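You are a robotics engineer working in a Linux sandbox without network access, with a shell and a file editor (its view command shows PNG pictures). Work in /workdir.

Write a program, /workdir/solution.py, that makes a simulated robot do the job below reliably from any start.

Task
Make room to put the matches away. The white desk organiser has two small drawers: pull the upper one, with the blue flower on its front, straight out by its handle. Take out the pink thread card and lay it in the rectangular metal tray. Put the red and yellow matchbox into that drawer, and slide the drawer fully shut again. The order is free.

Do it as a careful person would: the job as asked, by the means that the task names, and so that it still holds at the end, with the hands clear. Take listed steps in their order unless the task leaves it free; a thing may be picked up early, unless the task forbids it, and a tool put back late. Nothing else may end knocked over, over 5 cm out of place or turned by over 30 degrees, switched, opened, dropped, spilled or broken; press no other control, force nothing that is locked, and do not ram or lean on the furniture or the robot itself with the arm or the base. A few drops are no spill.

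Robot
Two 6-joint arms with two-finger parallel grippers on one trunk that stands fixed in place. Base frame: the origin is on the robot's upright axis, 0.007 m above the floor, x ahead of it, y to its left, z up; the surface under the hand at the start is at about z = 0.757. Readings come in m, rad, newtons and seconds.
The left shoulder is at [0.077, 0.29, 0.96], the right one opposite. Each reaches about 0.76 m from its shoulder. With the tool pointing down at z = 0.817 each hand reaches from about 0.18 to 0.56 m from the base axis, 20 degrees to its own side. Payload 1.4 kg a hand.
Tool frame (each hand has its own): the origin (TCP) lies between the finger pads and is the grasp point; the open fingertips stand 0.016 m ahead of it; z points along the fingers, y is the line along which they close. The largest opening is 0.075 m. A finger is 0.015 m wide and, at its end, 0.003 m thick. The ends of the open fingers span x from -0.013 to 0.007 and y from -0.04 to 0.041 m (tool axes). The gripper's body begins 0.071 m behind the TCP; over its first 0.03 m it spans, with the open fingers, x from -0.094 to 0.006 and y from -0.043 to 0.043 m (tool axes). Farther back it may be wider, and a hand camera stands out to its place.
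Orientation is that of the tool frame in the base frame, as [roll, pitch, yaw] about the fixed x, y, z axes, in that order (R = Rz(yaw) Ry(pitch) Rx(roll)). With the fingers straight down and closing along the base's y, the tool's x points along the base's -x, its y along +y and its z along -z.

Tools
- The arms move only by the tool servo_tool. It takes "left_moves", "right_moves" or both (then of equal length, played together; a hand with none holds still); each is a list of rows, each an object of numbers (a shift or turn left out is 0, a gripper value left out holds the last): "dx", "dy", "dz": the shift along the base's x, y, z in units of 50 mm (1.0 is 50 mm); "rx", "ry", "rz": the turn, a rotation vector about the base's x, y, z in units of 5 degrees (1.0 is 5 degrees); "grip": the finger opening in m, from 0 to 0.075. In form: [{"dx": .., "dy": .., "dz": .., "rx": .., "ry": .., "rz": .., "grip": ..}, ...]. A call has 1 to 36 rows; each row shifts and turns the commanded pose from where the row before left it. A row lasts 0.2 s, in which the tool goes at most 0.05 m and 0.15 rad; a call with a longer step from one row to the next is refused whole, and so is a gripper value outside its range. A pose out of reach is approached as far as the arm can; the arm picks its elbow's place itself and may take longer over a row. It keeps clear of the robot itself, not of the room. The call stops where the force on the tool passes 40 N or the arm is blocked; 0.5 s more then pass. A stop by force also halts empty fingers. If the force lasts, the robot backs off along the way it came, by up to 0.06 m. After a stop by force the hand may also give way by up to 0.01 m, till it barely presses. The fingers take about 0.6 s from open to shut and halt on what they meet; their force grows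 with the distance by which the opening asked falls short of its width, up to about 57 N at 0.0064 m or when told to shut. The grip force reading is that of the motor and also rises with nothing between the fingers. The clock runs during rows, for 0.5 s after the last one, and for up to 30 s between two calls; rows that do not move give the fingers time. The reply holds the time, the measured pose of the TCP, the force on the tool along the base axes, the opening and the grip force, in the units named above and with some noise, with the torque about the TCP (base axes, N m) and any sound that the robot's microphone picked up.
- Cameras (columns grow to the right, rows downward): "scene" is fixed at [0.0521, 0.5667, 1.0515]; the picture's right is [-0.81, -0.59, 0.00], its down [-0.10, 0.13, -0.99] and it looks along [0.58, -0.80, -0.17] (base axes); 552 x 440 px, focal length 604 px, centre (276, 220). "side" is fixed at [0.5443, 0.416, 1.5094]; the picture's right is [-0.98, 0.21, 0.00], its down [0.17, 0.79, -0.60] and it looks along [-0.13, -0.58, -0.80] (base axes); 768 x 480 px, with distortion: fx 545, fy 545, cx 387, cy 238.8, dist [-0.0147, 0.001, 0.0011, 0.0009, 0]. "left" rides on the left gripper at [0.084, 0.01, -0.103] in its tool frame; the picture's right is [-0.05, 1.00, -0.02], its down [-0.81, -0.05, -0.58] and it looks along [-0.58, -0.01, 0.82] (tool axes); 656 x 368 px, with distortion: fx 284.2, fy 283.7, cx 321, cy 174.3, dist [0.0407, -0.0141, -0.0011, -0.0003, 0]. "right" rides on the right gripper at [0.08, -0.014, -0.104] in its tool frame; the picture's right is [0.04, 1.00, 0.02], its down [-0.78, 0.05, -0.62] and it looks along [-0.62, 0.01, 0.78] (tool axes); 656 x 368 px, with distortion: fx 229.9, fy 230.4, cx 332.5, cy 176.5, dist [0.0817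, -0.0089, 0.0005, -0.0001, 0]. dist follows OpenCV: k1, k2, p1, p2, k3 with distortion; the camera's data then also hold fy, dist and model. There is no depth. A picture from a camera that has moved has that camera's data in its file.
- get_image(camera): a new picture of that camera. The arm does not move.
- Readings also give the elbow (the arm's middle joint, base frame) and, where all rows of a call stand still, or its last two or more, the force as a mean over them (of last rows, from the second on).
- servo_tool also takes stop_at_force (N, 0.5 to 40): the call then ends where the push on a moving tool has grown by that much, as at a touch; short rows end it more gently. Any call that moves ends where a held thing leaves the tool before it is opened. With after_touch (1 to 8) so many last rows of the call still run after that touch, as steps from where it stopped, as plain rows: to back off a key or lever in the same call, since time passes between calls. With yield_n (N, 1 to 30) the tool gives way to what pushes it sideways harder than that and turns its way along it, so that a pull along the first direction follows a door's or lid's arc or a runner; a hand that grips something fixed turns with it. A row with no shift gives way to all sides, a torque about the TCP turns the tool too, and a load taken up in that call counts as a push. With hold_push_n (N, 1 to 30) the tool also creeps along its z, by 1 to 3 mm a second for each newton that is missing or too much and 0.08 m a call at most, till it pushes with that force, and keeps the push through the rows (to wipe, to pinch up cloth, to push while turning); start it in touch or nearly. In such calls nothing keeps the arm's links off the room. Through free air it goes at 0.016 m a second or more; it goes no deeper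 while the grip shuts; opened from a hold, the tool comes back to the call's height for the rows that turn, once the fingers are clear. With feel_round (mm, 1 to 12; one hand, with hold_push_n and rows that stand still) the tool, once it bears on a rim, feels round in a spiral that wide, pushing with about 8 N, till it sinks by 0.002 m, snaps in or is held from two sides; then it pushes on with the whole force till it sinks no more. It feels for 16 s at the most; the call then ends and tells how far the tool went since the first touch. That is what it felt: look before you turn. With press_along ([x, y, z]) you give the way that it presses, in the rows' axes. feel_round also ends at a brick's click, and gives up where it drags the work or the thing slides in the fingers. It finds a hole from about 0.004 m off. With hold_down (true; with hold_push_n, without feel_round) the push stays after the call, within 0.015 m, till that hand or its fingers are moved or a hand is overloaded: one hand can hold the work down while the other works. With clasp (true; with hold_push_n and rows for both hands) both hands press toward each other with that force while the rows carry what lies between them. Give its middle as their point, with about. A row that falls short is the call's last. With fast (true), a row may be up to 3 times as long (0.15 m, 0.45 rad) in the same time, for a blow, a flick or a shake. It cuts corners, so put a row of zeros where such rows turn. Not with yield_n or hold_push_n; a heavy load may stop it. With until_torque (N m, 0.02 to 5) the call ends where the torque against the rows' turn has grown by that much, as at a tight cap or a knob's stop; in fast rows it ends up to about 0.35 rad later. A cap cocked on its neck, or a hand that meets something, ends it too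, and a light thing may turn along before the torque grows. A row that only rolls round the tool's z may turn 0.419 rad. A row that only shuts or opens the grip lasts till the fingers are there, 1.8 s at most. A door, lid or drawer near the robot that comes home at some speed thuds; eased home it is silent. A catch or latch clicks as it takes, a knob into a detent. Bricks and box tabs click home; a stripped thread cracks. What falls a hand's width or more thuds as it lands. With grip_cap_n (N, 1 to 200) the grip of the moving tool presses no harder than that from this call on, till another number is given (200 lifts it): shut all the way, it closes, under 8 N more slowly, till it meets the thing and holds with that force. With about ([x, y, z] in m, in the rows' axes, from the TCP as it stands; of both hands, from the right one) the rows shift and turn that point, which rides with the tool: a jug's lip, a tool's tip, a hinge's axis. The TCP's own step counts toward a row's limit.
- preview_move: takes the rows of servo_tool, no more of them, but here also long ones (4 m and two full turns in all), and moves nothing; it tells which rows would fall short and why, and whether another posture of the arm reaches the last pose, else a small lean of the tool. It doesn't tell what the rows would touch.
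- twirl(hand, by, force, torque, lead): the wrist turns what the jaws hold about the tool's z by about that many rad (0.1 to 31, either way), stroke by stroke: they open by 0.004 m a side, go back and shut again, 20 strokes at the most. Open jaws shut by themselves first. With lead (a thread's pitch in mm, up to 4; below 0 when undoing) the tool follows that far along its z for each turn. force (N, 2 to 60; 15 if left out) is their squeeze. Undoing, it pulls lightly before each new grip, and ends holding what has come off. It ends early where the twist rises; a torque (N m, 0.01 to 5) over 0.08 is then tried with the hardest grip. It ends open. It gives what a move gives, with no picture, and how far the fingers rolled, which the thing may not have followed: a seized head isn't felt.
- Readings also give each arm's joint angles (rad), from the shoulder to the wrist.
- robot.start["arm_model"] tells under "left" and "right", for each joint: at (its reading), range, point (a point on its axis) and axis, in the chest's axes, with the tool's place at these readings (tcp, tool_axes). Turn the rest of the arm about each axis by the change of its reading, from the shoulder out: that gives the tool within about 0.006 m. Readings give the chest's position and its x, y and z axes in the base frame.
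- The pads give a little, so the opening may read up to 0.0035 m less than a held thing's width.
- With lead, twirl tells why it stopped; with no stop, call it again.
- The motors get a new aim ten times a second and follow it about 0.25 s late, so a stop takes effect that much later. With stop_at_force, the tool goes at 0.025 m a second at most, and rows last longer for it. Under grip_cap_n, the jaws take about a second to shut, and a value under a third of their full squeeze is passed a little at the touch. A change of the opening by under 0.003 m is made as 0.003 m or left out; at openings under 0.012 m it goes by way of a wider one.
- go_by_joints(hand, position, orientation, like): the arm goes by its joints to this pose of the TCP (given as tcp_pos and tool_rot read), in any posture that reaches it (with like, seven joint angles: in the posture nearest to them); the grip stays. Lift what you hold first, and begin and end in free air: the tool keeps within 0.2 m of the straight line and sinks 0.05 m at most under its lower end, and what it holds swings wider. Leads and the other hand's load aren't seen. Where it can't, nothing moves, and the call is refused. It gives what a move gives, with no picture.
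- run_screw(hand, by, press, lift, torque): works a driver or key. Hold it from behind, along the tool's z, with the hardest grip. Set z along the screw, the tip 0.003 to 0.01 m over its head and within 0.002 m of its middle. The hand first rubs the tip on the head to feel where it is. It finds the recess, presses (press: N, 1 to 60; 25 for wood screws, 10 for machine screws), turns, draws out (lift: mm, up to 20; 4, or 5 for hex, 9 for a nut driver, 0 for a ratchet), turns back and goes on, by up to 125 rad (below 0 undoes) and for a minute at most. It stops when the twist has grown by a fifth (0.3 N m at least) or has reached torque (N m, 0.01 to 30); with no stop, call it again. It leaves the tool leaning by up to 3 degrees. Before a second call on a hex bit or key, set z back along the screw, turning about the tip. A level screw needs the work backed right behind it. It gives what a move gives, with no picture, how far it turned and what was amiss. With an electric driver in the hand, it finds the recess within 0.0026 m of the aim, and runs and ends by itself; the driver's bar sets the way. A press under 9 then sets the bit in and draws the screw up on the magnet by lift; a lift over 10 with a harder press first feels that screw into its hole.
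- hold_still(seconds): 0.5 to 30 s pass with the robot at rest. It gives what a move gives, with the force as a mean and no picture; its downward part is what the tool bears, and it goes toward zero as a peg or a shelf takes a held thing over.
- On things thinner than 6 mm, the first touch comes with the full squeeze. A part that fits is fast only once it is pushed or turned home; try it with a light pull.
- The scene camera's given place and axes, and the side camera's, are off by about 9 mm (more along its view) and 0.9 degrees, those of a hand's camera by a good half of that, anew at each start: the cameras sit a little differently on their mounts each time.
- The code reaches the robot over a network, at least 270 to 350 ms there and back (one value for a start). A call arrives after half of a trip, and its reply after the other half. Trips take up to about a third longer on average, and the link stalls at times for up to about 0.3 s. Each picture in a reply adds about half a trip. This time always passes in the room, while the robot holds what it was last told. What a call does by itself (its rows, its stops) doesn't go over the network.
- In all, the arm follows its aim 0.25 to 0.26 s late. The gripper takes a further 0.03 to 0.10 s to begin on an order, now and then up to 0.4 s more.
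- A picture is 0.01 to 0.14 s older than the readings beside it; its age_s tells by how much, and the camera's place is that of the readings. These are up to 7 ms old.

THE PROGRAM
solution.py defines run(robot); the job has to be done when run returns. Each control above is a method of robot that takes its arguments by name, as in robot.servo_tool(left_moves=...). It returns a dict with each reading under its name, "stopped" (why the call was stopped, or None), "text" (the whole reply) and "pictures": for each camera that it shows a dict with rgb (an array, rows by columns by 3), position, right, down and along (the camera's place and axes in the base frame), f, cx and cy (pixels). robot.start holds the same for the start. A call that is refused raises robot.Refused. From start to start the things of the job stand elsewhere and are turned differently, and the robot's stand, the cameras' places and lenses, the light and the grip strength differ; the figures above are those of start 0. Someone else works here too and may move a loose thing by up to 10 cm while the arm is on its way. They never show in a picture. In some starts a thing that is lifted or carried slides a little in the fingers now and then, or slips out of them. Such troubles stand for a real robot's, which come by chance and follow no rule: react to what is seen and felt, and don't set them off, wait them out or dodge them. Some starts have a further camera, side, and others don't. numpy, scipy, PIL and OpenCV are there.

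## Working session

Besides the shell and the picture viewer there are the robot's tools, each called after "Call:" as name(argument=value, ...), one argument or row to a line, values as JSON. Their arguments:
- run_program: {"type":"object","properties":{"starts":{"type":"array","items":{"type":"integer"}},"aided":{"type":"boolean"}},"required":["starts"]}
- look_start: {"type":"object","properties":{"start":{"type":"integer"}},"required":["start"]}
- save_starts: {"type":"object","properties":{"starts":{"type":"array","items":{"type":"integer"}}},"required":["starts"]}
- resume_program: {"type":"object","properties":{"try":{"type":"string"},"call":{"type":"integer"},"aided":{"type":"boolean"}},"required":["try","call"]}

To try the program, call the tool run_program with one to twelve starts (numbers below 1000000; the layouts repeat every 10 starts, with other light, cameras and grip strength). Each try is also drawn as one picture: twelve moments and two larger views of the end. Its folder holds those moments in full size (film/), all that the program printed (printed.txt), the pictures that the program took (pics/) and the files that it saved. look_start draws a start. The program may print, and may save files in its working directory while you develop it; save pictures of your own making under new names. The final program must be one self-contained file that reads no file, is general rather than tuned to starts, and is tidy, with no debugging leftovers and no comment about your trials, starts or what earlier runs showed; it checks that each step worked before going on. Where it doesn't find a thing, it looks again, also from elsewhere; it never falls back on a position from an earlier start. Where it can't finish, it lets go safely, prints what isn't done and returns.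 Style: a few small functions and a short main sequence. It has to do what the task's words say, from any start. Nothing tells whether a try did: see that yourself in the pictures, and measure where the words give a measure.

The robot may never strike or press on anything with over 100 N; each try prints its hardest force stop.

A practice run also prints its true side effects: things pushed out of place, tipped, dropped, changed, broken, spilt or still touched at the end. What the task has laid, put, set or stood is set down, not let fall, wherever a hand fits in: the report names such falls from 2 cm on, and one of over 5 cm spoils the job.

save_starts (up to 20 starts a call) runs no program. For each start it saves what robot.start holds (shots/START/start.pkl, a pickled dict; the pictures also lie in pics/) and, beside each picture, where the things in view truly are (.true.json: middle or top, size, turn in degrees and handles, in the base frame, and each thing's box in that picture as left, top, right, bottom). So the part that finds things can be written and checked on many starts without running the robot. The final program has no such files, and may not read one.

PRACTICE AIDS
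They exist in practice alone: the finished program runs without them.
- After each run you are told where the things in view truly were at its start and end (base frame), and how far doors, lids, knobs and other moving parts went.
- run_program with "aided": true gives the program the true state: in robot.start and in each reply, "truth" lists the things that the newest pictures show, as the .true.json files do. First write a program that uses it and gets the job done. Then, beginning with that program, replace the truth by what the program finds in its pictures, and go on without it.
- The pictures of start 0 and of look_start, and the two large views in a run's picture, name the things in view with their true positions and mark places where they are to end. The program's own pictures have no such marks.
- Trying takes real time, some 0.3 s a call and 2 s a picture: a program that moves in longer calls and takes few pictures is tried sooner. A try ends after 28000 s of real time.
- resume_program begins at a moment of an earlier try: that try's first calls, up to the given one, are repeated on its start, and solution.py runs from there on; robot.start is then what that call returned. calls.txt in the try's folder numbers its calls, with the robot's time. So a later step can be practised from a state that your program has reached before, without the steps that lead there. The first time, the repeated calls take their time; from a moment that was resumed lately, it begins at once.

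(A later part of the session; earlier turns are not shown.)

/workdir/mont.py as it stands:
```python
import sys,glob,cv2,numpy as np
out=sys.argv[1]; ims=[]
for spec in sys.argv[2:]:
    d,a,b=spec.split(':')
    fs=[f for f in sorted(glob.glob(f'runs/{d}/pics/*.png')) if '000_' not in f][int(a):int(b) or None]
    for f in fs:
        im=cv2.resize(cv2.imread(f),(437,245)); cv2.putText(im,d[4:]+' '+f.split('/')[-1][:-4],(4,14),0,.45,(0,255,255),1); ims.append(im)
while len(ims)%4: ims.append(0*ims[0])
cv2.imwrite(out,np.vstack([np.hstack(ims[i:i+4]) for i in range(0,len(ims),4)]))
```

View /workdir/m_201.png

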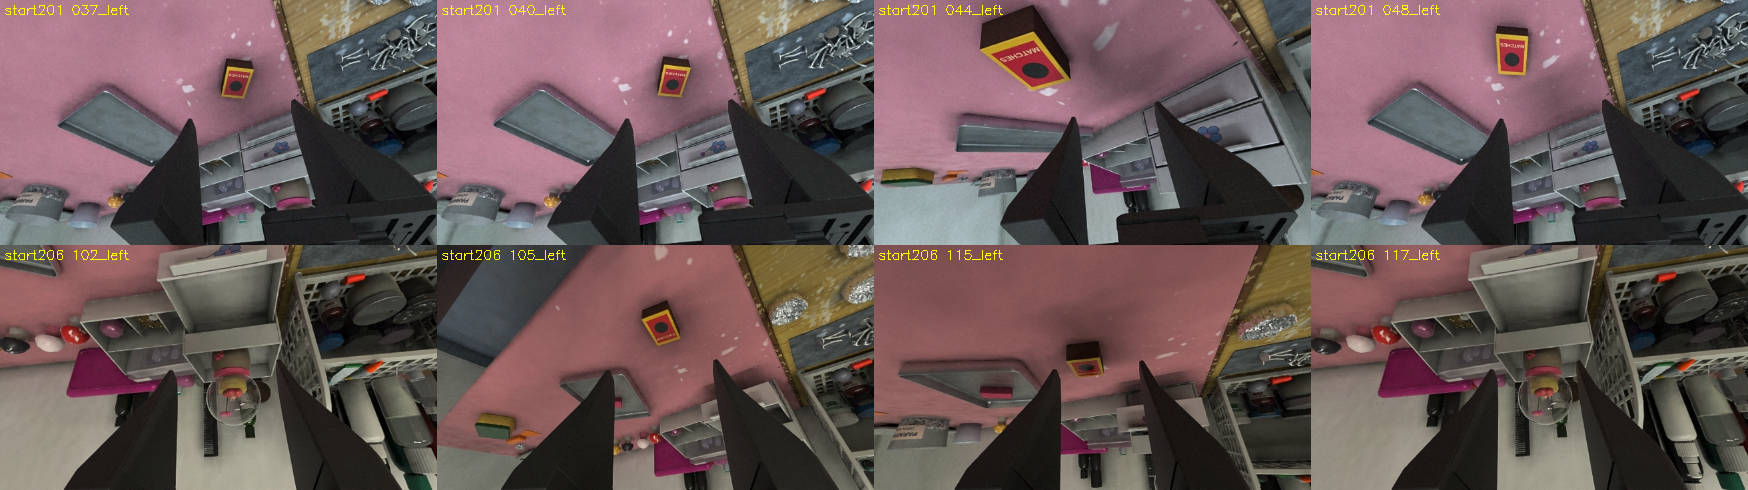

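Call:
run_program(
  starts=[3110,4721,5832,6943,7054,8165,9276,10387,21498,32509],
)

```text
start 3110: the program ran to its end; ended at 281 s after 150 calls; force stops 0; side effects: none; picture: runs/038_start3110/film.png
truly, at the start (base frame, m): upper organiser drawer middle [0.665, 0.098, 0.827], slid to 0.0 (shut 0.0, open 0.085); pink thread card middle [0.657, 0.092, 0.827], turned -84.0 degrees; candle tray top [0.416, -0.21, 0.773], turned 1.0 degrees; matchbox middle [0.499, 0.013, 0.779], turned -62.0 degrees; foil mould middle [0.414, 0.243, 0.772], turned -75.0 degrees; foil mould middle [0.359, 0.288, 0.772], turned 34.0 degrees; cooling tray middle [0.416, -0.21, 0.777], turned 1.0 degrees; foil mould middle [0.453, 0.311, 0.772], turned -111.0 degrees; foil mould middle [0.507, 0.28, 0.772], turned 157.0 degrees; tabbed wick middle [0.56, 0.258, 0.77], turned 148.0 degrees; foil mould middle [0.515, 0.334, 0.772], turned 13.0 degrees; tabbed wick middle [0.573, 0.255, 0.772], turned -14.0 degrees; tabbed wick middle [0.568, 0.266, 0.77], turned 35.0 degrees; foil mould middle [0.445, 0.396, 0.772], turned -75.0 degrees; foil mould middle [0.488, 0.377, 0.772], turned 49.0 degrees; tabbed wick middle [0.565, 0.296, 0.779], turned -10.0 degrees
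truly, at the end (base frame, m): upper organiser drawer middle [0.667, 0.095, 0.827], slid to 0.0 (shut 0.0, open 0.085); pink thread card middle [0.419, -0.216, 0.779], turned -145.0 degrees; candle tray top [0.416, -0.21, 0.773], turned 1.0 degrees; matchbox middle [0.655, 0.098, 0.831], turned -8.0 degrees; sponge middle [0.285, -0.427, 0.785]; foil mould middle [0.359, 0.288, 0.772], turned 34.0 degrees; plastic wax scraper middle [0.361, -0.516, 0.776], turned 74.0 degrees; foil mould middle [0.414, 0.243, 0.772], turned -75.0 degrees; foil mould middle [0.453, 0.311, 0.772], turned -111.0 degrees; crushed foil mould middle [0.388, -0.624, 0.776], turned -71.0 degrees; wax pellet tub middle [0.488, -0.509, 0.807], turned -96.0 degrees; foil mould middle [0.515, 0.334, 0.772], turned 13.0 degrees; foil mould middle [0.507, 0.28, 0.772], turned 157.0 degrees; cooling tray middle [0.416, -0.21, 0.777], turned 1.0 degrees; tabbed wick middle [0.56, 0.328, 0.771], turned 19.0 degrees; tabbed wick middle [0.577, 0.329, 0.772], turned 87.0 degrees
truly, parts that move: upper organiser drawer slides from 0 (shut) to 85 (open) mm: 0 at the start, 0 to 83.2 on the way, 0 at the end; lower organiser drawer slides from 0 (shut) to 85 (open) mm: 0 at the start, 0 to 0 on the way, 0 at the end
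done

start 4721: the program ran to its end; ended at 287 s after 148 calls; force stops 0; side effects: none; picture: runs/038_start4721/film.png
truly, at the start (base frame, m): upper organiser drawer middle [0.626, 0.163, 0.829], slid to 0.0 (shut 0.0, open 0.085); pink thread card middle [0.619, 0.156, 0.828], turned -78.0 degrees; candle tray top [0.463, -0.059, 0.774], turned 1.0 degrees; matchbox middle [0.453, 0.159, 0.78], turned -131.0 degrees; foil mould middle [0.387, 0.298, 0.773], turned -64.0 degrees; foil mould middle [0.269, 0.313, 0.773], turned 95.0 degrees; foil mould middle [0.362, 0.359, 0.773], turned -124.0 degrees; foil mould middle [0.438, 0.337, 0.773], turned 137.0 degrees; tabbed wick middle [0.51, 0.302, 0.772], turned 153.0 degrees; foil mould middle [0.459, 0.374, 0.773], turned 18.0 degrees; tabbed wick middle [0.524, 0.3, 0.773], turned -9.0 degrees; tabbed wick middle [0.518, 0.311, 0.772], turned 40.0 degrees; foil mould middle [0.384, 0.43, 0.773], turned -70.0 degrees; foil mould middle [0.428, 0.415, 0.773], turned 54.0 degrees; cooling tray middle [0.463, -0.059, 0.778], turned 1.0 degrees; tabbed wick middle [0.512, 0.341, 0.78], turned -5.0 degrees
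truly, at the end (base frame, m): upper organiser drawer middle [0.625, 0.16, 0.829], slid to 0.0 (shut 0.0, open 0.085); pink thread card middle [0.463, -0.065, 0.78], turned -132.0 degrees; candle tray top [0.463, -0.059, 0.774], turned 1.0 degrees; matchbox middle [0.617, 0.161, 0.832], turned -91.0 degrees; upper organiser drawer top [0.631, 0.16, 0.82], turned -91.0 degrees; sponge middle [0.296, -0.403, 0.787]; foil mould middle [0.269, 0.313, 0.773], turned 95.0 degrees; wax-filled foil mould middle [0.325, 0.459, 0.773], turned 92.0 degrees; foil mould middle [0.362, 0.359, 0.773], turned -124.0 degrees; plastic wax scraper middle [0.379, -0.486, 0.777], turned 79.0 degrees; steel spoon middle [0.243, 0.505, 0.775], turned -91.0 degrees; foil mould middle [0.384, 0.43, 0.773], turned -70.0 degrees; foil mould middle [0.363, 0.476, 0.773], turned 127.0 degrees; foil mould middle [0.387, 0.298, 0.773], turned -64.0 degrees; foil mould middle [0.428, 0.415, 0.773], turned 54.0 degrees; foil mould middle [0.417, 0.455, 0.773], turned -88.0 degrees
truly, parts that move: upper organiser drawer slides from 0 (shut) to 85 (open) mm: 0 at the start, 0 to 85 on the way, 0 at the end; lower organiser drawer slides from 0 (shut) to 85 (open) mm: 0 at the start, 0 to 0 on the way, 0 at the end
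done

start 5832: the program ran to its end; ended at 248 s after 127 calls; force stops 0; side effects: none; picture: runs/038_start5832/film.png
truly, at the start (base frame, m): upper organiser drawer middle [0.626, 0.283, 0.82], slid to 0.0 (shut 0.0, open 0.085); pink thread card middle [0.62, 0.275, 0.819], turned -72.0 degrees; candle tray top [0.342, -0.023, 0.765], turned 135.0 degrees; matchbox middle [0.424, 0.167, 0.771], turned 161.0 degrees; cooling tray middle [0.342, -0.023, 0.769], turned 135.0 degrees; foil mould middle [0.276, 0.354, 0.764], turned 52.0 degrees; foil mould middle [0.378, 0.366, 0.764], turned -70.0 degrees; foil mould middle [0.327, 0.443, 0.764], turned -162.0 degrees; foil mould middle [0.422, 0.431, 0.764], turned 146.0 degrees; foil mould middle [0.345, 0.529, 0.764], turned -63.0 degrees; wax-filled foil mould middle [0.282, 0.55, 0.764], turned 99.0 degrees; sponge middle [0.357, -0.309, 0.777]; foil mould middle [0.426, 0.482, 0.764], turned 25.0 degrees; tabbed wick middle [0.485, 0.417, 0.762], turned 160.0 degrees; foil mould middle [0.39, 0.519, 0.764], turned 61.0 degrees; tabbed wick middle [0.499, 0.417, 0.764], turned -3.0 degrees
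truly, at the end (base frame, m): upper organiser drawer middle [0.63, 0.282, 0.82], slid to 0.0 (shut 0.0, open 0.085); pink thread card middle [0.353, -0.038, 0.771], turned -141.0 degrees; candle tray top [0.344, -0.026, 0.765], turned 135.0 degrees; matchbox middle [0.622, 0.281, 0.823], turned -176.0 degrees; foil mould middle [0.276, 0.354, 0.764], turned 52.0 degrees; foil mould middle [0.327, 0.443, 0.764], turned -162.0 degrees; foil mould middle [0.378, 0.366, 0.764], turned -70.0 degrees; sponge middle [0.357, -0.309, 0.777]; wax-filled foil mould middle [0.282, 0.55, 0.764], turned 99.0 degrees; foil mould middle [0.345, 0.529, 0.764], turned -63.0 degrees; foil mould middle [0.422, 0.431, 0.764], turned 146.0 degrees; foil mould middle [0.39, 0.519, 0.764], turned 61.0 degrees; foil mould middle [0.426, 0.482, 0.764], turned 25.0 degrees; foil mould middle [0.318, 0.572, 0.764], turned 134.0 degrees; foil mould middle [0.374, 0.557, 0.764], turned -81.0 degrees; plastic wax scraper middle [0.449, -0.381, 0.768], turned 86.0 degrees
truly, parts that move: upper organiser drawer slides from 0 (shut) to 85 (open) mm: 0 at the start, 0 to 83.2 on the way, 0 at the end; lower organiser drawer slides from 0 (shut) to 85 (open) mm: 0 at the start, 0 to 0 on the way, 0 at the end
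done

start 6943: the program ran to its end; ended at 257 s after 141 calls; force stops 0; side effects: none; picture: runs/038_start6943/film.png
truly, at the start (base frame, m): upper organiser drawer middle [0.65, 0.144, 0.822], slid to 0.0 (shut 0.0, open 0.085); pink thread card middle [0.643, 0.136, 0.821], turned -74.0 degrees; candle tray top [0.486, -0.186, 0.767], turned 168.0 degrees; matchbox middle [0.295, -0.037, 0.773], turned -29.0 degrees; cooling tray middle [0.486, -0.186, 0.771], turned 168.0 degrees; foil mould middle [0.358, 0.276, 0.767], turned 45.0 degrees; foil mould middle [0.461, 0.247, 0.767], turned -106.0 degrees; foil mould middle [0.425, 0.325, 0.767], turned -94.0 degrees; foil mould middle [0.477, 0.313, 0.767], turned 113.0 degrees; sponge middle [0.345, -0.422, 0.78]; flower snow globe middle [0.641, 0.139, 0.913], turned -86.0 degrees; tabbed wick middle [0.535, 0.291, 0.765], turned 155.0 degrees; foil mould middle [0.404, 0.414, 0.767], turned -68.0 degrees; foil mould middle [0.481, 0.36, 0.767], turned 20.0 degrees; wax-filled foil mould middle [0.344, 0.441, 0.766], turned 94.0 degrees; tabbed wick middle [0.548, 0.289, 0.766], turned -7.0 degrees
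truly, at the end (base frame, m): upper organiser drawer middle [0.648, 0.141, 0.822], slid to 0.0 (shut 0.0, open 0.085); pink thread card middle [0.489, -0.196, 0.773], turned -139.0 degrees; candle tray top [0.486, -0.186, 0.767], turned 168.0 degrees; matchbox middle [0.64, 0.142, 0.825], turned 1.0 degrees; sponge middle [0.345, -0.422, 0.78]; wax-filled foil mould middle [0.344, 0.441, 0.766], turned 94.0 degrees; steel spoon middle [0.26, 0.484, 0.768], turned -89.0 degrees; foil mould middle [0.358, 0.276, 0.767], turned 45.0 degrees; foil mould middle [0.381, 0.459, 0.767], turned 129.0 degrees; foil mould middle [0.404, 0.414, 0.767], turned -68.0 degrees; foil mould middle [0.425, 0.325, 0.767], turned -94.0 degrees; foil mould middle [0.436, 0.44, 0.767], turned -86.0 degrees; foil mould middle [0.395, 0.506, 0.767], turned 146.0 degrees; foil mould middle [0.449, 0.4, 0.767], turned 56.0 degrees; plastic wax scraper middle [0.431, -0.502, 0.77], turned 81.0 degrees; foil mould middle [0.428, 0.48, 0.767], turned -134.0 degrees
truly, parts that move: upper organiser drawer slides from 0 (shut) to 85 (open) mm: 0 at the start, 0 to 84.1 on the way, 0 at the end; lower organiser drawer slides from 0 (shut) to 85 (open) mm: 0 at the start, 0 to 0 on the way, 0 at the end
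done

start 7054: the program ran to its end; ended at 271 s after 148 calls; force stops 0; side effects: none; picture: runs/038_start7054/film.png
truly, at the start (base frame, m): upper organiser drawer middle [0.632, 0.221, 0.828], slid to 0.0 (shut 0.0, open 0.085); pink thread card middle [0.625, 0.214, 0.827], turned -74.0 degrees; candle tray top [0.439, -0.071, 0.774], turned -135.0 degrees; matchbox middle [0.445, 0.17, 0.78], turned -166.0 degrees; foil mould middle [0.313, 0.365, 0.773], turned 70.0 degrees; foil mould middle [0.408, 0.329, 0.773], turned -80.0 degrees; cooling tray middle [0.439, -0.071, 0.778], turned -135.0 degrees; foil mould middle [0.383, 0.408, 0.773], turned -110.0 degrees; foil mould middle [0.428, 0.392, 0.773], turned 142.0 degrees; tabbed wick middle [0.503, 0.363, 0.771], turned 159.0 degrees; tabbed wick middle [0.516, 0.363, 0.773], turned -4.0 degrees; flower snow globe middle [0.623, 0.217, 0.92], turned -86.0 degrees; foil mould middle [0.446, 0.43, 0.773], turned 23.0 degrees; tabbed wick middle [0.509, 0.373, 0.771], turned 45.0 degrees; tabbed wick middle [0.501, 0.402, 0.78], turned 1.0 degrees; foil mould middle [0.366, 0.479, 0.773], turned -65.0 degrees
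truly, at the end (base frame, m): upper organiser drawer middle [0.636, 0.221, 0.828], slid to 0.0 (shut 0.0, open 0.085); pink thread card middle [0.443, -0.079, 0.78], turned -135.0 degrees; candle tray top [0.439, -0.071, 0.774], turned -135.0 degrees; matchbox middle [0.623, 0.22, 0.831], turned -178.0 degrees; foil mould middle [0.313, 0.365, 0.773], turned 70.0 degrees; wax-filled foil mould middle [0.305, 0.503, 0.773], turned 97.0 degrees; sponge middle [0.353, -0.359, 0.786]; foil mould middle [0.383, 0.408, 0.773], turned -110.0 degrees; foil mould middle [0.366, 0.479, 0.773], turned -65.0 degrees; foil mould middle [0.408, 0.329, 0.773], turned -80.0 degrees; foil mould middle [0.34, 0.524, 0.773], turned 133.0 degrees; foil mould middle [0.428, 0.392, 0.773], turned 142.0 degrees; foil mould middle [0.411, 0.468, 0.773], turned 60.0 degrees; steel spoon middle [0.218, 0.542, 0.775], turned -85.0 degrees; foil mould middle [0.397, 0.507, 0.773], turned -83.0 degrees; foil mould middle [0.446, 0.43, 0.773], turned 23.0 degrees
truly, parts that move: upper organiser drawer slides from 0 (shut) to 85 (open) mm: 0 at the start, 0 to 84.4 on the way, 0 at the end; lower organiser drawer slides from 0 (shut) to 85 (open) mm: 0 at the start, 0 to 0 on the way, 0 at the end
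done

start 8165: the program ran to its end; ended at 303 s after 158 calls; force stops 0; side effects: none; picture: runs/038_start8165/film.png
truly, at the start (base frame, m): upper organiser drawer middle [0.644, 0.191, 0.818], slid to 0.0 (shut 0.0, open 0.085); pink thread card middle [0.637, 0.185, 0.818], turned -82.0 degrees; candle tray top [0.302, -0.053, 0.764], turned -173.0 degrees; matchbox middle [0.313, 0.181, 0.77], turned -176.0 degrees; cooling tray middle [0.302, -0.053, 0.768], turned -173.0 degrees; foil mould middle [0.297, 0.321, 0.763], turned 5.0 degrees; foil mould middle [0.379, 0.336, 0.763], turned -53.0 degrees; foil mould middle [0.406, 0.383, 0.763], turned -69.0 degrees; foil mould middle [0.467, 0.371, 0.763], turned 111.0 degrees; foil mould middle [0.4, 0.465, 0.763], turned -80.0 degrees; foil mould middle [0.481, 0.415, 0.763], turned 17.0 degrees; tabbed wick middle [0.53, 0.342, 0.761], turned 152.0 degrees; wax-filled foil mould middle [0.348, 0.503, 0.763], turned 91.0 degrees; foil mould middle [0.451, 0.457, 0.763], turned 53.0 degrees; tabbed wick middle [0.544, 0.34, 0.763], turned -10.0 degrees; tabbed wick middle [0.538, 0.351, 0.761], turned 39.0 degrees
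truly, at the end (base frame, m): upper organiser drawer middle [0.647, 0.191, 0.818], slid to 0.0 (shut 0.0, open 0.085); pink thread card middle [0.323, -0.068, 0.77], turned -145.0 degrees; candle tray top [0.303, -0.053, 0.764], turned -173.0 degrees; matchbox middle [0.637, 0.19, 0.822], turned 175.0 degrees; sponge middle [0.302, -0.359, 0.776]; foil mould middle [0.297, 0.321, 0.763], turned 5.0 degrees; plastic wax scraper middle [0.384, -0.443, 0.767], turned 78.0 degrees; foil mould middle [0.379, 0.336, 0.763], turned -53.0 degrees; wax-filled foil mould middle [0.348, 0.503, 0.763], turned 91.0 degrees; foil mould middle [0.406, 0.383, 0.763], turned -69.0 degrees; foil mould middle [0.4, 0.465, 0.763], turned -80.0 degrees; steel spoon middle [0.266, 0.551, 0.765], turned -92.0 degrees; foil mould middle [0.386, 0.519, 0.763], turned 126.0 degrees; crushed foil mould middle [0.418, -0.549, 0.767], turned -67.0 degrees; foil mould middle [0.451, 0.457, 0.763], turned 53.0 degrees; foil mould middle [0.467, 0.371, 0.763], turned 111.0 degrees
truly, parts that move: upper organiser drawer slides from 0 (shut) to 85 (open) mm: 0 at the start, 0 to 83.3 on the way, 0 at the end; lower organiser drawer slides from 0 (shut) to 85 (open) mm: 0 at the start, 0 to 0 on the way, 0 at the end
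done

start 9276: the program ran to its end; ended at 291 s after 155 calls; force stops 0; side effects: none; picture: runs/038_start9276/film.png
truly, at the start (base frame, m): upper organiser drawer middle [0.623, 0.213, 0.825], slid to 0.0 (shut 0.0, open 0.085); pink thread card middle [0.616, 0.206, 0.824], turned -73.0 degrees; candle tray top [0.428, -0.037, 0.77], turned -21.0 degrees; matchbox middle [0.318, 0.17, 0.776], turned 79.0 degrees; foil mould middle [0.396, 0.309, 0.769], turned -60.0 degrees; foil mould middle [0.277, 0.359, 0.769], turned 57.0 degrees; foil mould middle [0.349, 0.38, 0.769], turned -166.0 degrees; cooling tray middle [0.428, -0.037, 0.774], turned -21.0 degrees; foil mould middle [0.415, 0.386, 0.769], turned 142.0 degrees; tabbed wick middle [0.491, 0.358, 0.767], turned 159.0 degrees; tabbed wick middle [0.504, 0.357, 0.769], turned -4.0 degrees; foil mould middle [0.347, 0.453, 0.769], turned -64.0 degrees; foil mould middle [0.433, 0.424, 0.769], turned 23.0 degrees; tabbed wick middle [0.497, 0.367, 0.767], turned 45.0 degrees; flower snow globe middle [0.614, 0.208, 0.916], turned -85.0 degrees; tabbed wick middle [0.489, 0.396, 0.776], turned 1.0 degrees
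truly, at the end (base frame, m): upper organiser drawer middle [0.627, 0.213, 0.825], slid to 0.0 (shut 0.0, open 0.085); pink thread card middle [0.43, -0.043, 0.776], turned -132.0 degrees; candle tray top [0.428, -0.037, 0.77], turned -21.0 degrees; matchbox middle [0.62, 0.213, 0.828], turned 94.0 degrees; foil mould middle [0.277, 0.359, 0.769], turned 57.0 degrees; foil mould middle [0.349, 0.38, 0.769], turned -166.0 degrees; sponge middle [0.342, -0.365, 0.782]; wax-filled foil mould middle [0.292, 0.497, 0.769], turned 97.0 degrees; foil mould middle [0.347, 0.453, 0.769], turned -64.0 degrees; foil mould middle [0.328, 0.517, 0.769], turned 133.0 degrees; steel spoon middle [0.205, 0.535, 0.771], turned -85.0 degrees; foil mould middle [0.396, 0.309, 0.769], turned -60.0 degrees; foil mould middle [0.415, 0.386, 0.769], turned 142.0 degrees; foil mould middle [0.399, 0.462, 0.769], turned 60.0 degrees; foil mould middle [0.384, 0.501, 0.769], turned -83.0 degrees; foil mould middle [0.433, 0.424, 0.769], turned 23.0 degrees
truly, parts that move: upper organiser drawer slides from 0 (shut) to 85 (open) mm: 0 at the start, 0 to 85 on the way, 0 at the end; lower organiser drawer slides from 0 (shut) to 85 (open) mm: 0 at the start, 0 to 0 on the way, 0 at the end
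done

start 10387: the program ran to its end; ended at 256 s after 137 calls; force stops 0; side effects: none; picture: runs/038_start10387/film.png
truly, at the start (base frame, m): upper organiser drawer middle [0.661, 0.173, 0.825], slid to 0.0 (shut 0.0, open 0.085); pink thread card middle [0.654, 0.165, 0.824], turned -77.0 degrees; candle tray top [0.356, -0.064, 0.771], turned -96.0 degrees; matchbox middle [0.38, 0.19, 0.777], turned -19.0 degrees; upper organiser drawer top [0.666, 0.173, 0.816], turned -89.0 degrees; cooling tray middle [0.356, -0.064, 0.775], turned -96.0 degrees; foil mould middle [0.313, 0.325, 0.77], turned 26.0 degrees; foil mould middle [0.392, 0.329, 0.77], turned -101.0 degrees; foil mould middle [0.466, 0.305, 0.77], turned -149.0 degrees; foil mould middle [0.464, 0.347, 0.77], turned 138.0 degrees; foil mould middle [0.413, 0.395, 0.77], turned -66.0 degrees; foil mould middle [0.484, 0.385, 0.77], turned 20.0 degrees; tabbed wick middle [0.537, 0.314, 0.768], turned 155.0 degrees; wax-filled foil mould middle [0.348, 0.465, 0.77], turned 93.0 degrees; foil mould middle [0.452, 0.425, 0.77], turned 56.0 degrees; tabbed wick middle [0.551, 0.313, 0.77], turned -8.0 degrees
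truly, at the end (base frame, m): upper organiser drawer middle [0.665, 0.169, 0.825], slid to 0.0 (shut 0.0, open 0.085); pink thread card middle [0.36, -0.071, 0.777], turned -140.0 degrees; candle tray top [0.356, -0.065, 0.771], turned -96.0 degrees; matchbox middle [0.659, 0.169, 0.828], turned -1.0 degrees; sponge middle [0.344, -0.397, 0.783]; foil mould middle [0.313, 0.325, 0.77], turned 26.0 degrees; steel spoon middle [0.264, 0.509, 0.772], turned -89.0 degrees; foil mould middle [0.392, 0.329, 0.77], turned -101.0 degrees; foil mould middle [0.413, 0.395, 0.77], turned -66.0 degrees; plastic wax scraper middle [0.43, -0.478, 0.774], turned 81.0 degrees; foil mould middle [0.452, 0.425, 0.77], turned 56.0 degrees; foil mould middle [0.464, 0.347, 0.77], turned 138.0 degrees; foil mould middle [0.466, 0.305, 0.77], turned -149.0 degrees; foil mould middle [0.484, 0.385, 0.77], turned 20.0 degrees; crushed foil mould middle [0.469, -0.581, 0.773], turned -64.0 degrees; foil mould middle [0.497, 0.474, 0.771], turned 11.0 degrees
truly, parts that move: upper organiser drawer slides from 0 (shut) to 85 (open) mm: 0 at the start, 0 to 83.6 on the way, 0 at the end; lower organiser drawer slides from 0 (shut) to 85 (open) mm: 0 at the start, 0 to 0 on the way, 0 at the end
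done

start 21498: the program ran to its end; ended at 296 s after 141 calls; force stops 0; side effects: none; picture: runs/038_start21498/film.png
truly, at the start (base frame, m): upper organiser drawer middle [0.6, 0.236, 0.828], slid to 0.0 (shut 0.0, open 0.085); pink thread card middle [0.594, 0.228, 0.827], turned -74.0 degrees; candle tray top [0.323, -0.059, 0.773], turned -150.0 degrees; matchbox middle [0.363, 0.219, 0.779], turned -65.0 degrees; upper organiser drawer top [0.606, 0.236, 0.819], turned -86.0 degrees; cooling tray middle [0.323, -0.059, 0.777], turned -150.0 degrees; foil mould middle [0.253, 0.382, 0.773], turned 24.0 degrees; foil mould middle [0.357, 0.332, 0.773], turned -85.0 degrees; foil mould middle [0.329, 0.384, 0.773], turned -136.0 degrees; foil mould middle [0.31, 0.455, 0.773], turned -60.0 degrees; foil mould middle [0.398, 0.385, 0.773], turned 169.0 degrees; foil mould middle [0.41, 0.451, 0.773], turned 24.0 degrees; wax-filled foil mould middle [0.268, 0.522, 0.772], turned 98.0 degrees; foil mould middle [0.375, 0.489, 0.773], turned 60.0 degrees; tabbed wick middle [0.468, 0.385, 0.771], turned 159.0 degrees; tabbed wick middle [0.482, 0.384, 0.772], turned -3.0 degrees
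truly, at the end (base frame, m): upper organiser drawer middle [0.598, 0.232, 0.828], slid to 0.0 (shut 0.0, open 0.085); pink thread card middle [0.329, -0.072, 0.779], turned -145.0 degrees; candle tray top [0.323, -0.059, 0.773], turned -150.0 degrees; matchbox middle [0.589, 0.232, 0.831], turned 2.0 degrees; foil mould middle [0.253, 0.382, 0.773], turned 24.0 degrees; foil mould middle [0.329, 0.384, 0.773], turned -136.0 degrees; sponge middle [0.328, -0.339, 0.786]; foil mould middle [0.357, 0.332, 0.773], turned -85.0 degrees; foil mould middle [0.398, 0.385, 0.773], turned 169.0 degrees; plastic wax scraper middle [0.419, -0.413, 0.776], turned 85.0 degrees; foil mould middle [0.41, 0.451, 0.773], turned 24.0 degrees; tabbed wick middle [0.468, 0.385, 0.771], turned 159.0 degrees; tabbed wick middle [0.466, 0.423, 0.779], turned 1.0 degrees; tabbed wick middle [0.474, 0.394, 0.771], turned 46.0 degrees; crushed foil mould middle [0.466, -0.513, 0.776], turned -60.0 degrees; tabbed wick middle [0.482, 0.384, 0.772], turned -3.0 degrees
truly, parts that move: upper organiser drawer slides from 0 (shut) to 85 (open) mm: 0 at the start, 0 to 85 on the way, 0 at the end; lower organiser drawer slides from 0 (shut) to 85 (open) mm: 0 at the start, 0 to 0 on the way, 0 at the end
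done

start 32509: the program ran to its end; ended at 275 s after 145 calls; force stops 0; side effects: none; picture: runs/038_start32509/film.png
truly, at the start (base frame, m): upper organiser drawer middle [0.67, 0.213, 0.832], slid to 0.0 (shut 0.0, open 0.085); pink thread card middle [0.663, 0.205, 0.831], turned -77.0 degrees; candle tray top [0.484, 0.058, 0.778], turned -128.0 degrees; matchbox middle [0.32, 0.188, 0.784], turned 106.0 degrees; foil mould middle [0.343, 0.364, 0.777], turned 102.0 degrees; foil mould middle [0.407, 0.36, 0.777], turned -84.0 degrees; foil mould middle [0.465, 0.319, 0.777], turned -114.0 degrees; foil mould middle [0.399, 0.45, 0.777], turned -26.0 degrees; foil mould middle [0.471, 0.392, 0.777], turned 138.0 degrees; wax-filled foil mould middle [0.355, 0.51, 0.777], turned 93.0 degrees; foil mould middle [0.492, 0.429, 0.777], turned 19.0 degrees; foil mould middle [0.459, 0.469, 0.777], turned 56.0 degrees; cooling tray middle [0.484, 0.058, 0.782], turned -128.0 degrees; tabbed wick middle [0.544, 0.358, 0.775], turned 155.0 degrees; foil mould middle [0.392, 0.529, 0.777], turned 129.0 degrees; foil mould middle [0.447, 0.509, 0.777], turned -87.0 degrees
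truly, at the end (base frame, m): upper organiser drawer middle [0.672, 0.209, 0.832], slid to 0.0 (shut 0.0, open 0.085); pink thread card middle [0.487, 0.053, 0.784], turned -121.0 degrees; candle tray top [0.484, 0.058, 0.778], turned -128.0 degrees; matchbox middle [0.665, 0.21, 0.835], turned 178.0 degrees; upper organiser drawer top [0.678, 0.209, 0.823], turned -91.0 degrees; foil mould middle [0.343, 0.364, 0.777], turned 102.0 degrees; sponge middle [0.348, -0.353, 0.79]; foil mould middle [0.407, 0.36, 0.777], turned -84.0 degrees; wax-filled foil mould middle [0.355, 0.51, 0.777], turned 93.0 degrees; foil mould middle [0.399, 0.45, 0.777], turned -26.0 degrees; steel spoon middle [0.271, 0.555, 0.779], turned -89.0 degrees; plastic wax scraper middle [0.433, -0.433, 0.781], turned 80.0 degrees; foil mould middle [0.392, 0.529, 0.777], turned 129.0 degrees; foil mould middle [0.471, 0.392, 0.777], turned 138.0 degrees; foil mould middle [0.465, 0.319, 0.777], turned -114.0 degrees; foil mould middle [0.459, 0.469, 0.777], turned 56.0 degrees
truly, parts that move: upper organiser drawer slides from 0 (shut) to 85 (open) mm: 0 at the start, 0 to 84.4 on the way, 0 at the end; lower organiser drawer slides from 0 (shut) to 85 (open) mm: 0 at the start, 0 to 0 on the way, 0 at the end
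done
```

```bash
cd /workdir && for d in runs/038_*; do echo -n "$d: "; awk '{c=substr($4,1,1); printf "%s", c}' $d/calls.txt | sed 's/p\+/p/g'; echo " $(ls $d/pics/*.png | wc -l)"; done
```

```text
runs/038_start10387: ssggsgsgsgsgsgsgsgsgsgssgsgsgsgsgsgsgsgsgssssssssssssssssgssgssgpsgssssspsgssssssgssgsgssgssgpsgssssspsssssssgssgsgsssssssssssssgssgssgss 41
runs/038_start21498: ssggsgsgsgsgsgsgsgsgssgsgsgsgsgssssssssssssssssgssgssgpsssssssssgssgpsgssssspsgssssssgssgsgssgssgpsgssssspsssssssgssgsgsssssssssssssgssgssgss 38
runs/038_start3110: ssggsgsgsgsgsgsgsgsgssgsgsgsgsgssgpsgssssspssssssssgsgssssssssssssssssgssgssgpsgssssspsgssssssgssgsgssgssgpsgssssspsssssssgssgsgsssssssssssssgssgssgss 40
runs/038_start32509: ssggsgsgsgsgsgsgsgsgssgsgsgsgsgsgsgsgsgssssssssssssssssgssgssgpsgssssspsgssssssgssgsgssgssgpsgsgssgsgpsgssssspsssssssgssgsgsssssssssssssgssgssgss 44
runs/038_start4721: ssggsgsgsgsgsgsgsgsgssgsgsgsgssgpsgssssspssssssssgsgssssssssssssssssgssgssgpsgssssspsgssssssgssgsgssgssgpsgssssspsssssssgssgsgsssssssssssssgssgssgss 39
runs/038_start5832: ssggsgsgsgsgsgsgsgsgssgsgsgsgsgssssssssssssssssgssgssgpsgssssspsgssssssgssgsgssgssgpsgssssspsssssssgssgsgsssssssssssssgssgssgss 36
runs/038_start6943: ssggsgsgsgsgsgsgsgsgssgsgsgsgsgsgssssssssssssssssgssgssgpsgssssspsgssssssgssgsgssgssgpsgssssspsssssssgssgsgsssssssssssssgssgssgss 37
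runs/038_start7054: ssggsgsgsgsgsgsgsgsgssgsgsgsgssgpsgssssspssssssssgsgssssssssssssssssgssgssgpsgssssspsgssssssgssgsgssgssgpsgssssspsssssssgssgsgsssssssssssssgssgssgss 39
runs/038_start8165: ssggsgsgsgsgsgsgsgsgssgsgsgsgsgsgsgsgsgssssssssssssssssgssgssgpsssssssssgssgpsgssssspsgssssssgssgsgssgssgpsgssssspsssssssgssgsgsssssssssssssgssgssgss 42
runs/038_start9276: ssggsgsgsgsgsgsgsgsgssgsgsgsgsgsgsgsgsgssssssssssssssssgssgssgpsssssssssgssgpsgssssspsgssssssgssgsgssgssgpsgssssspsssssssgssgsgsssssssssssssgssgssgss 42
```

```bash
cd /workdir && python3 mont.py m_038.png 038_start21498:15:16 038_start21498:17:18 038_start21498:19:21 038_start8165:19:20 038_start8165:21:22 038_start8165:23:25 038_start9276:19:20 038_start9276:21:22 038_start9276:23:25 038_start32509:28:32
```

```text
(no output)
```

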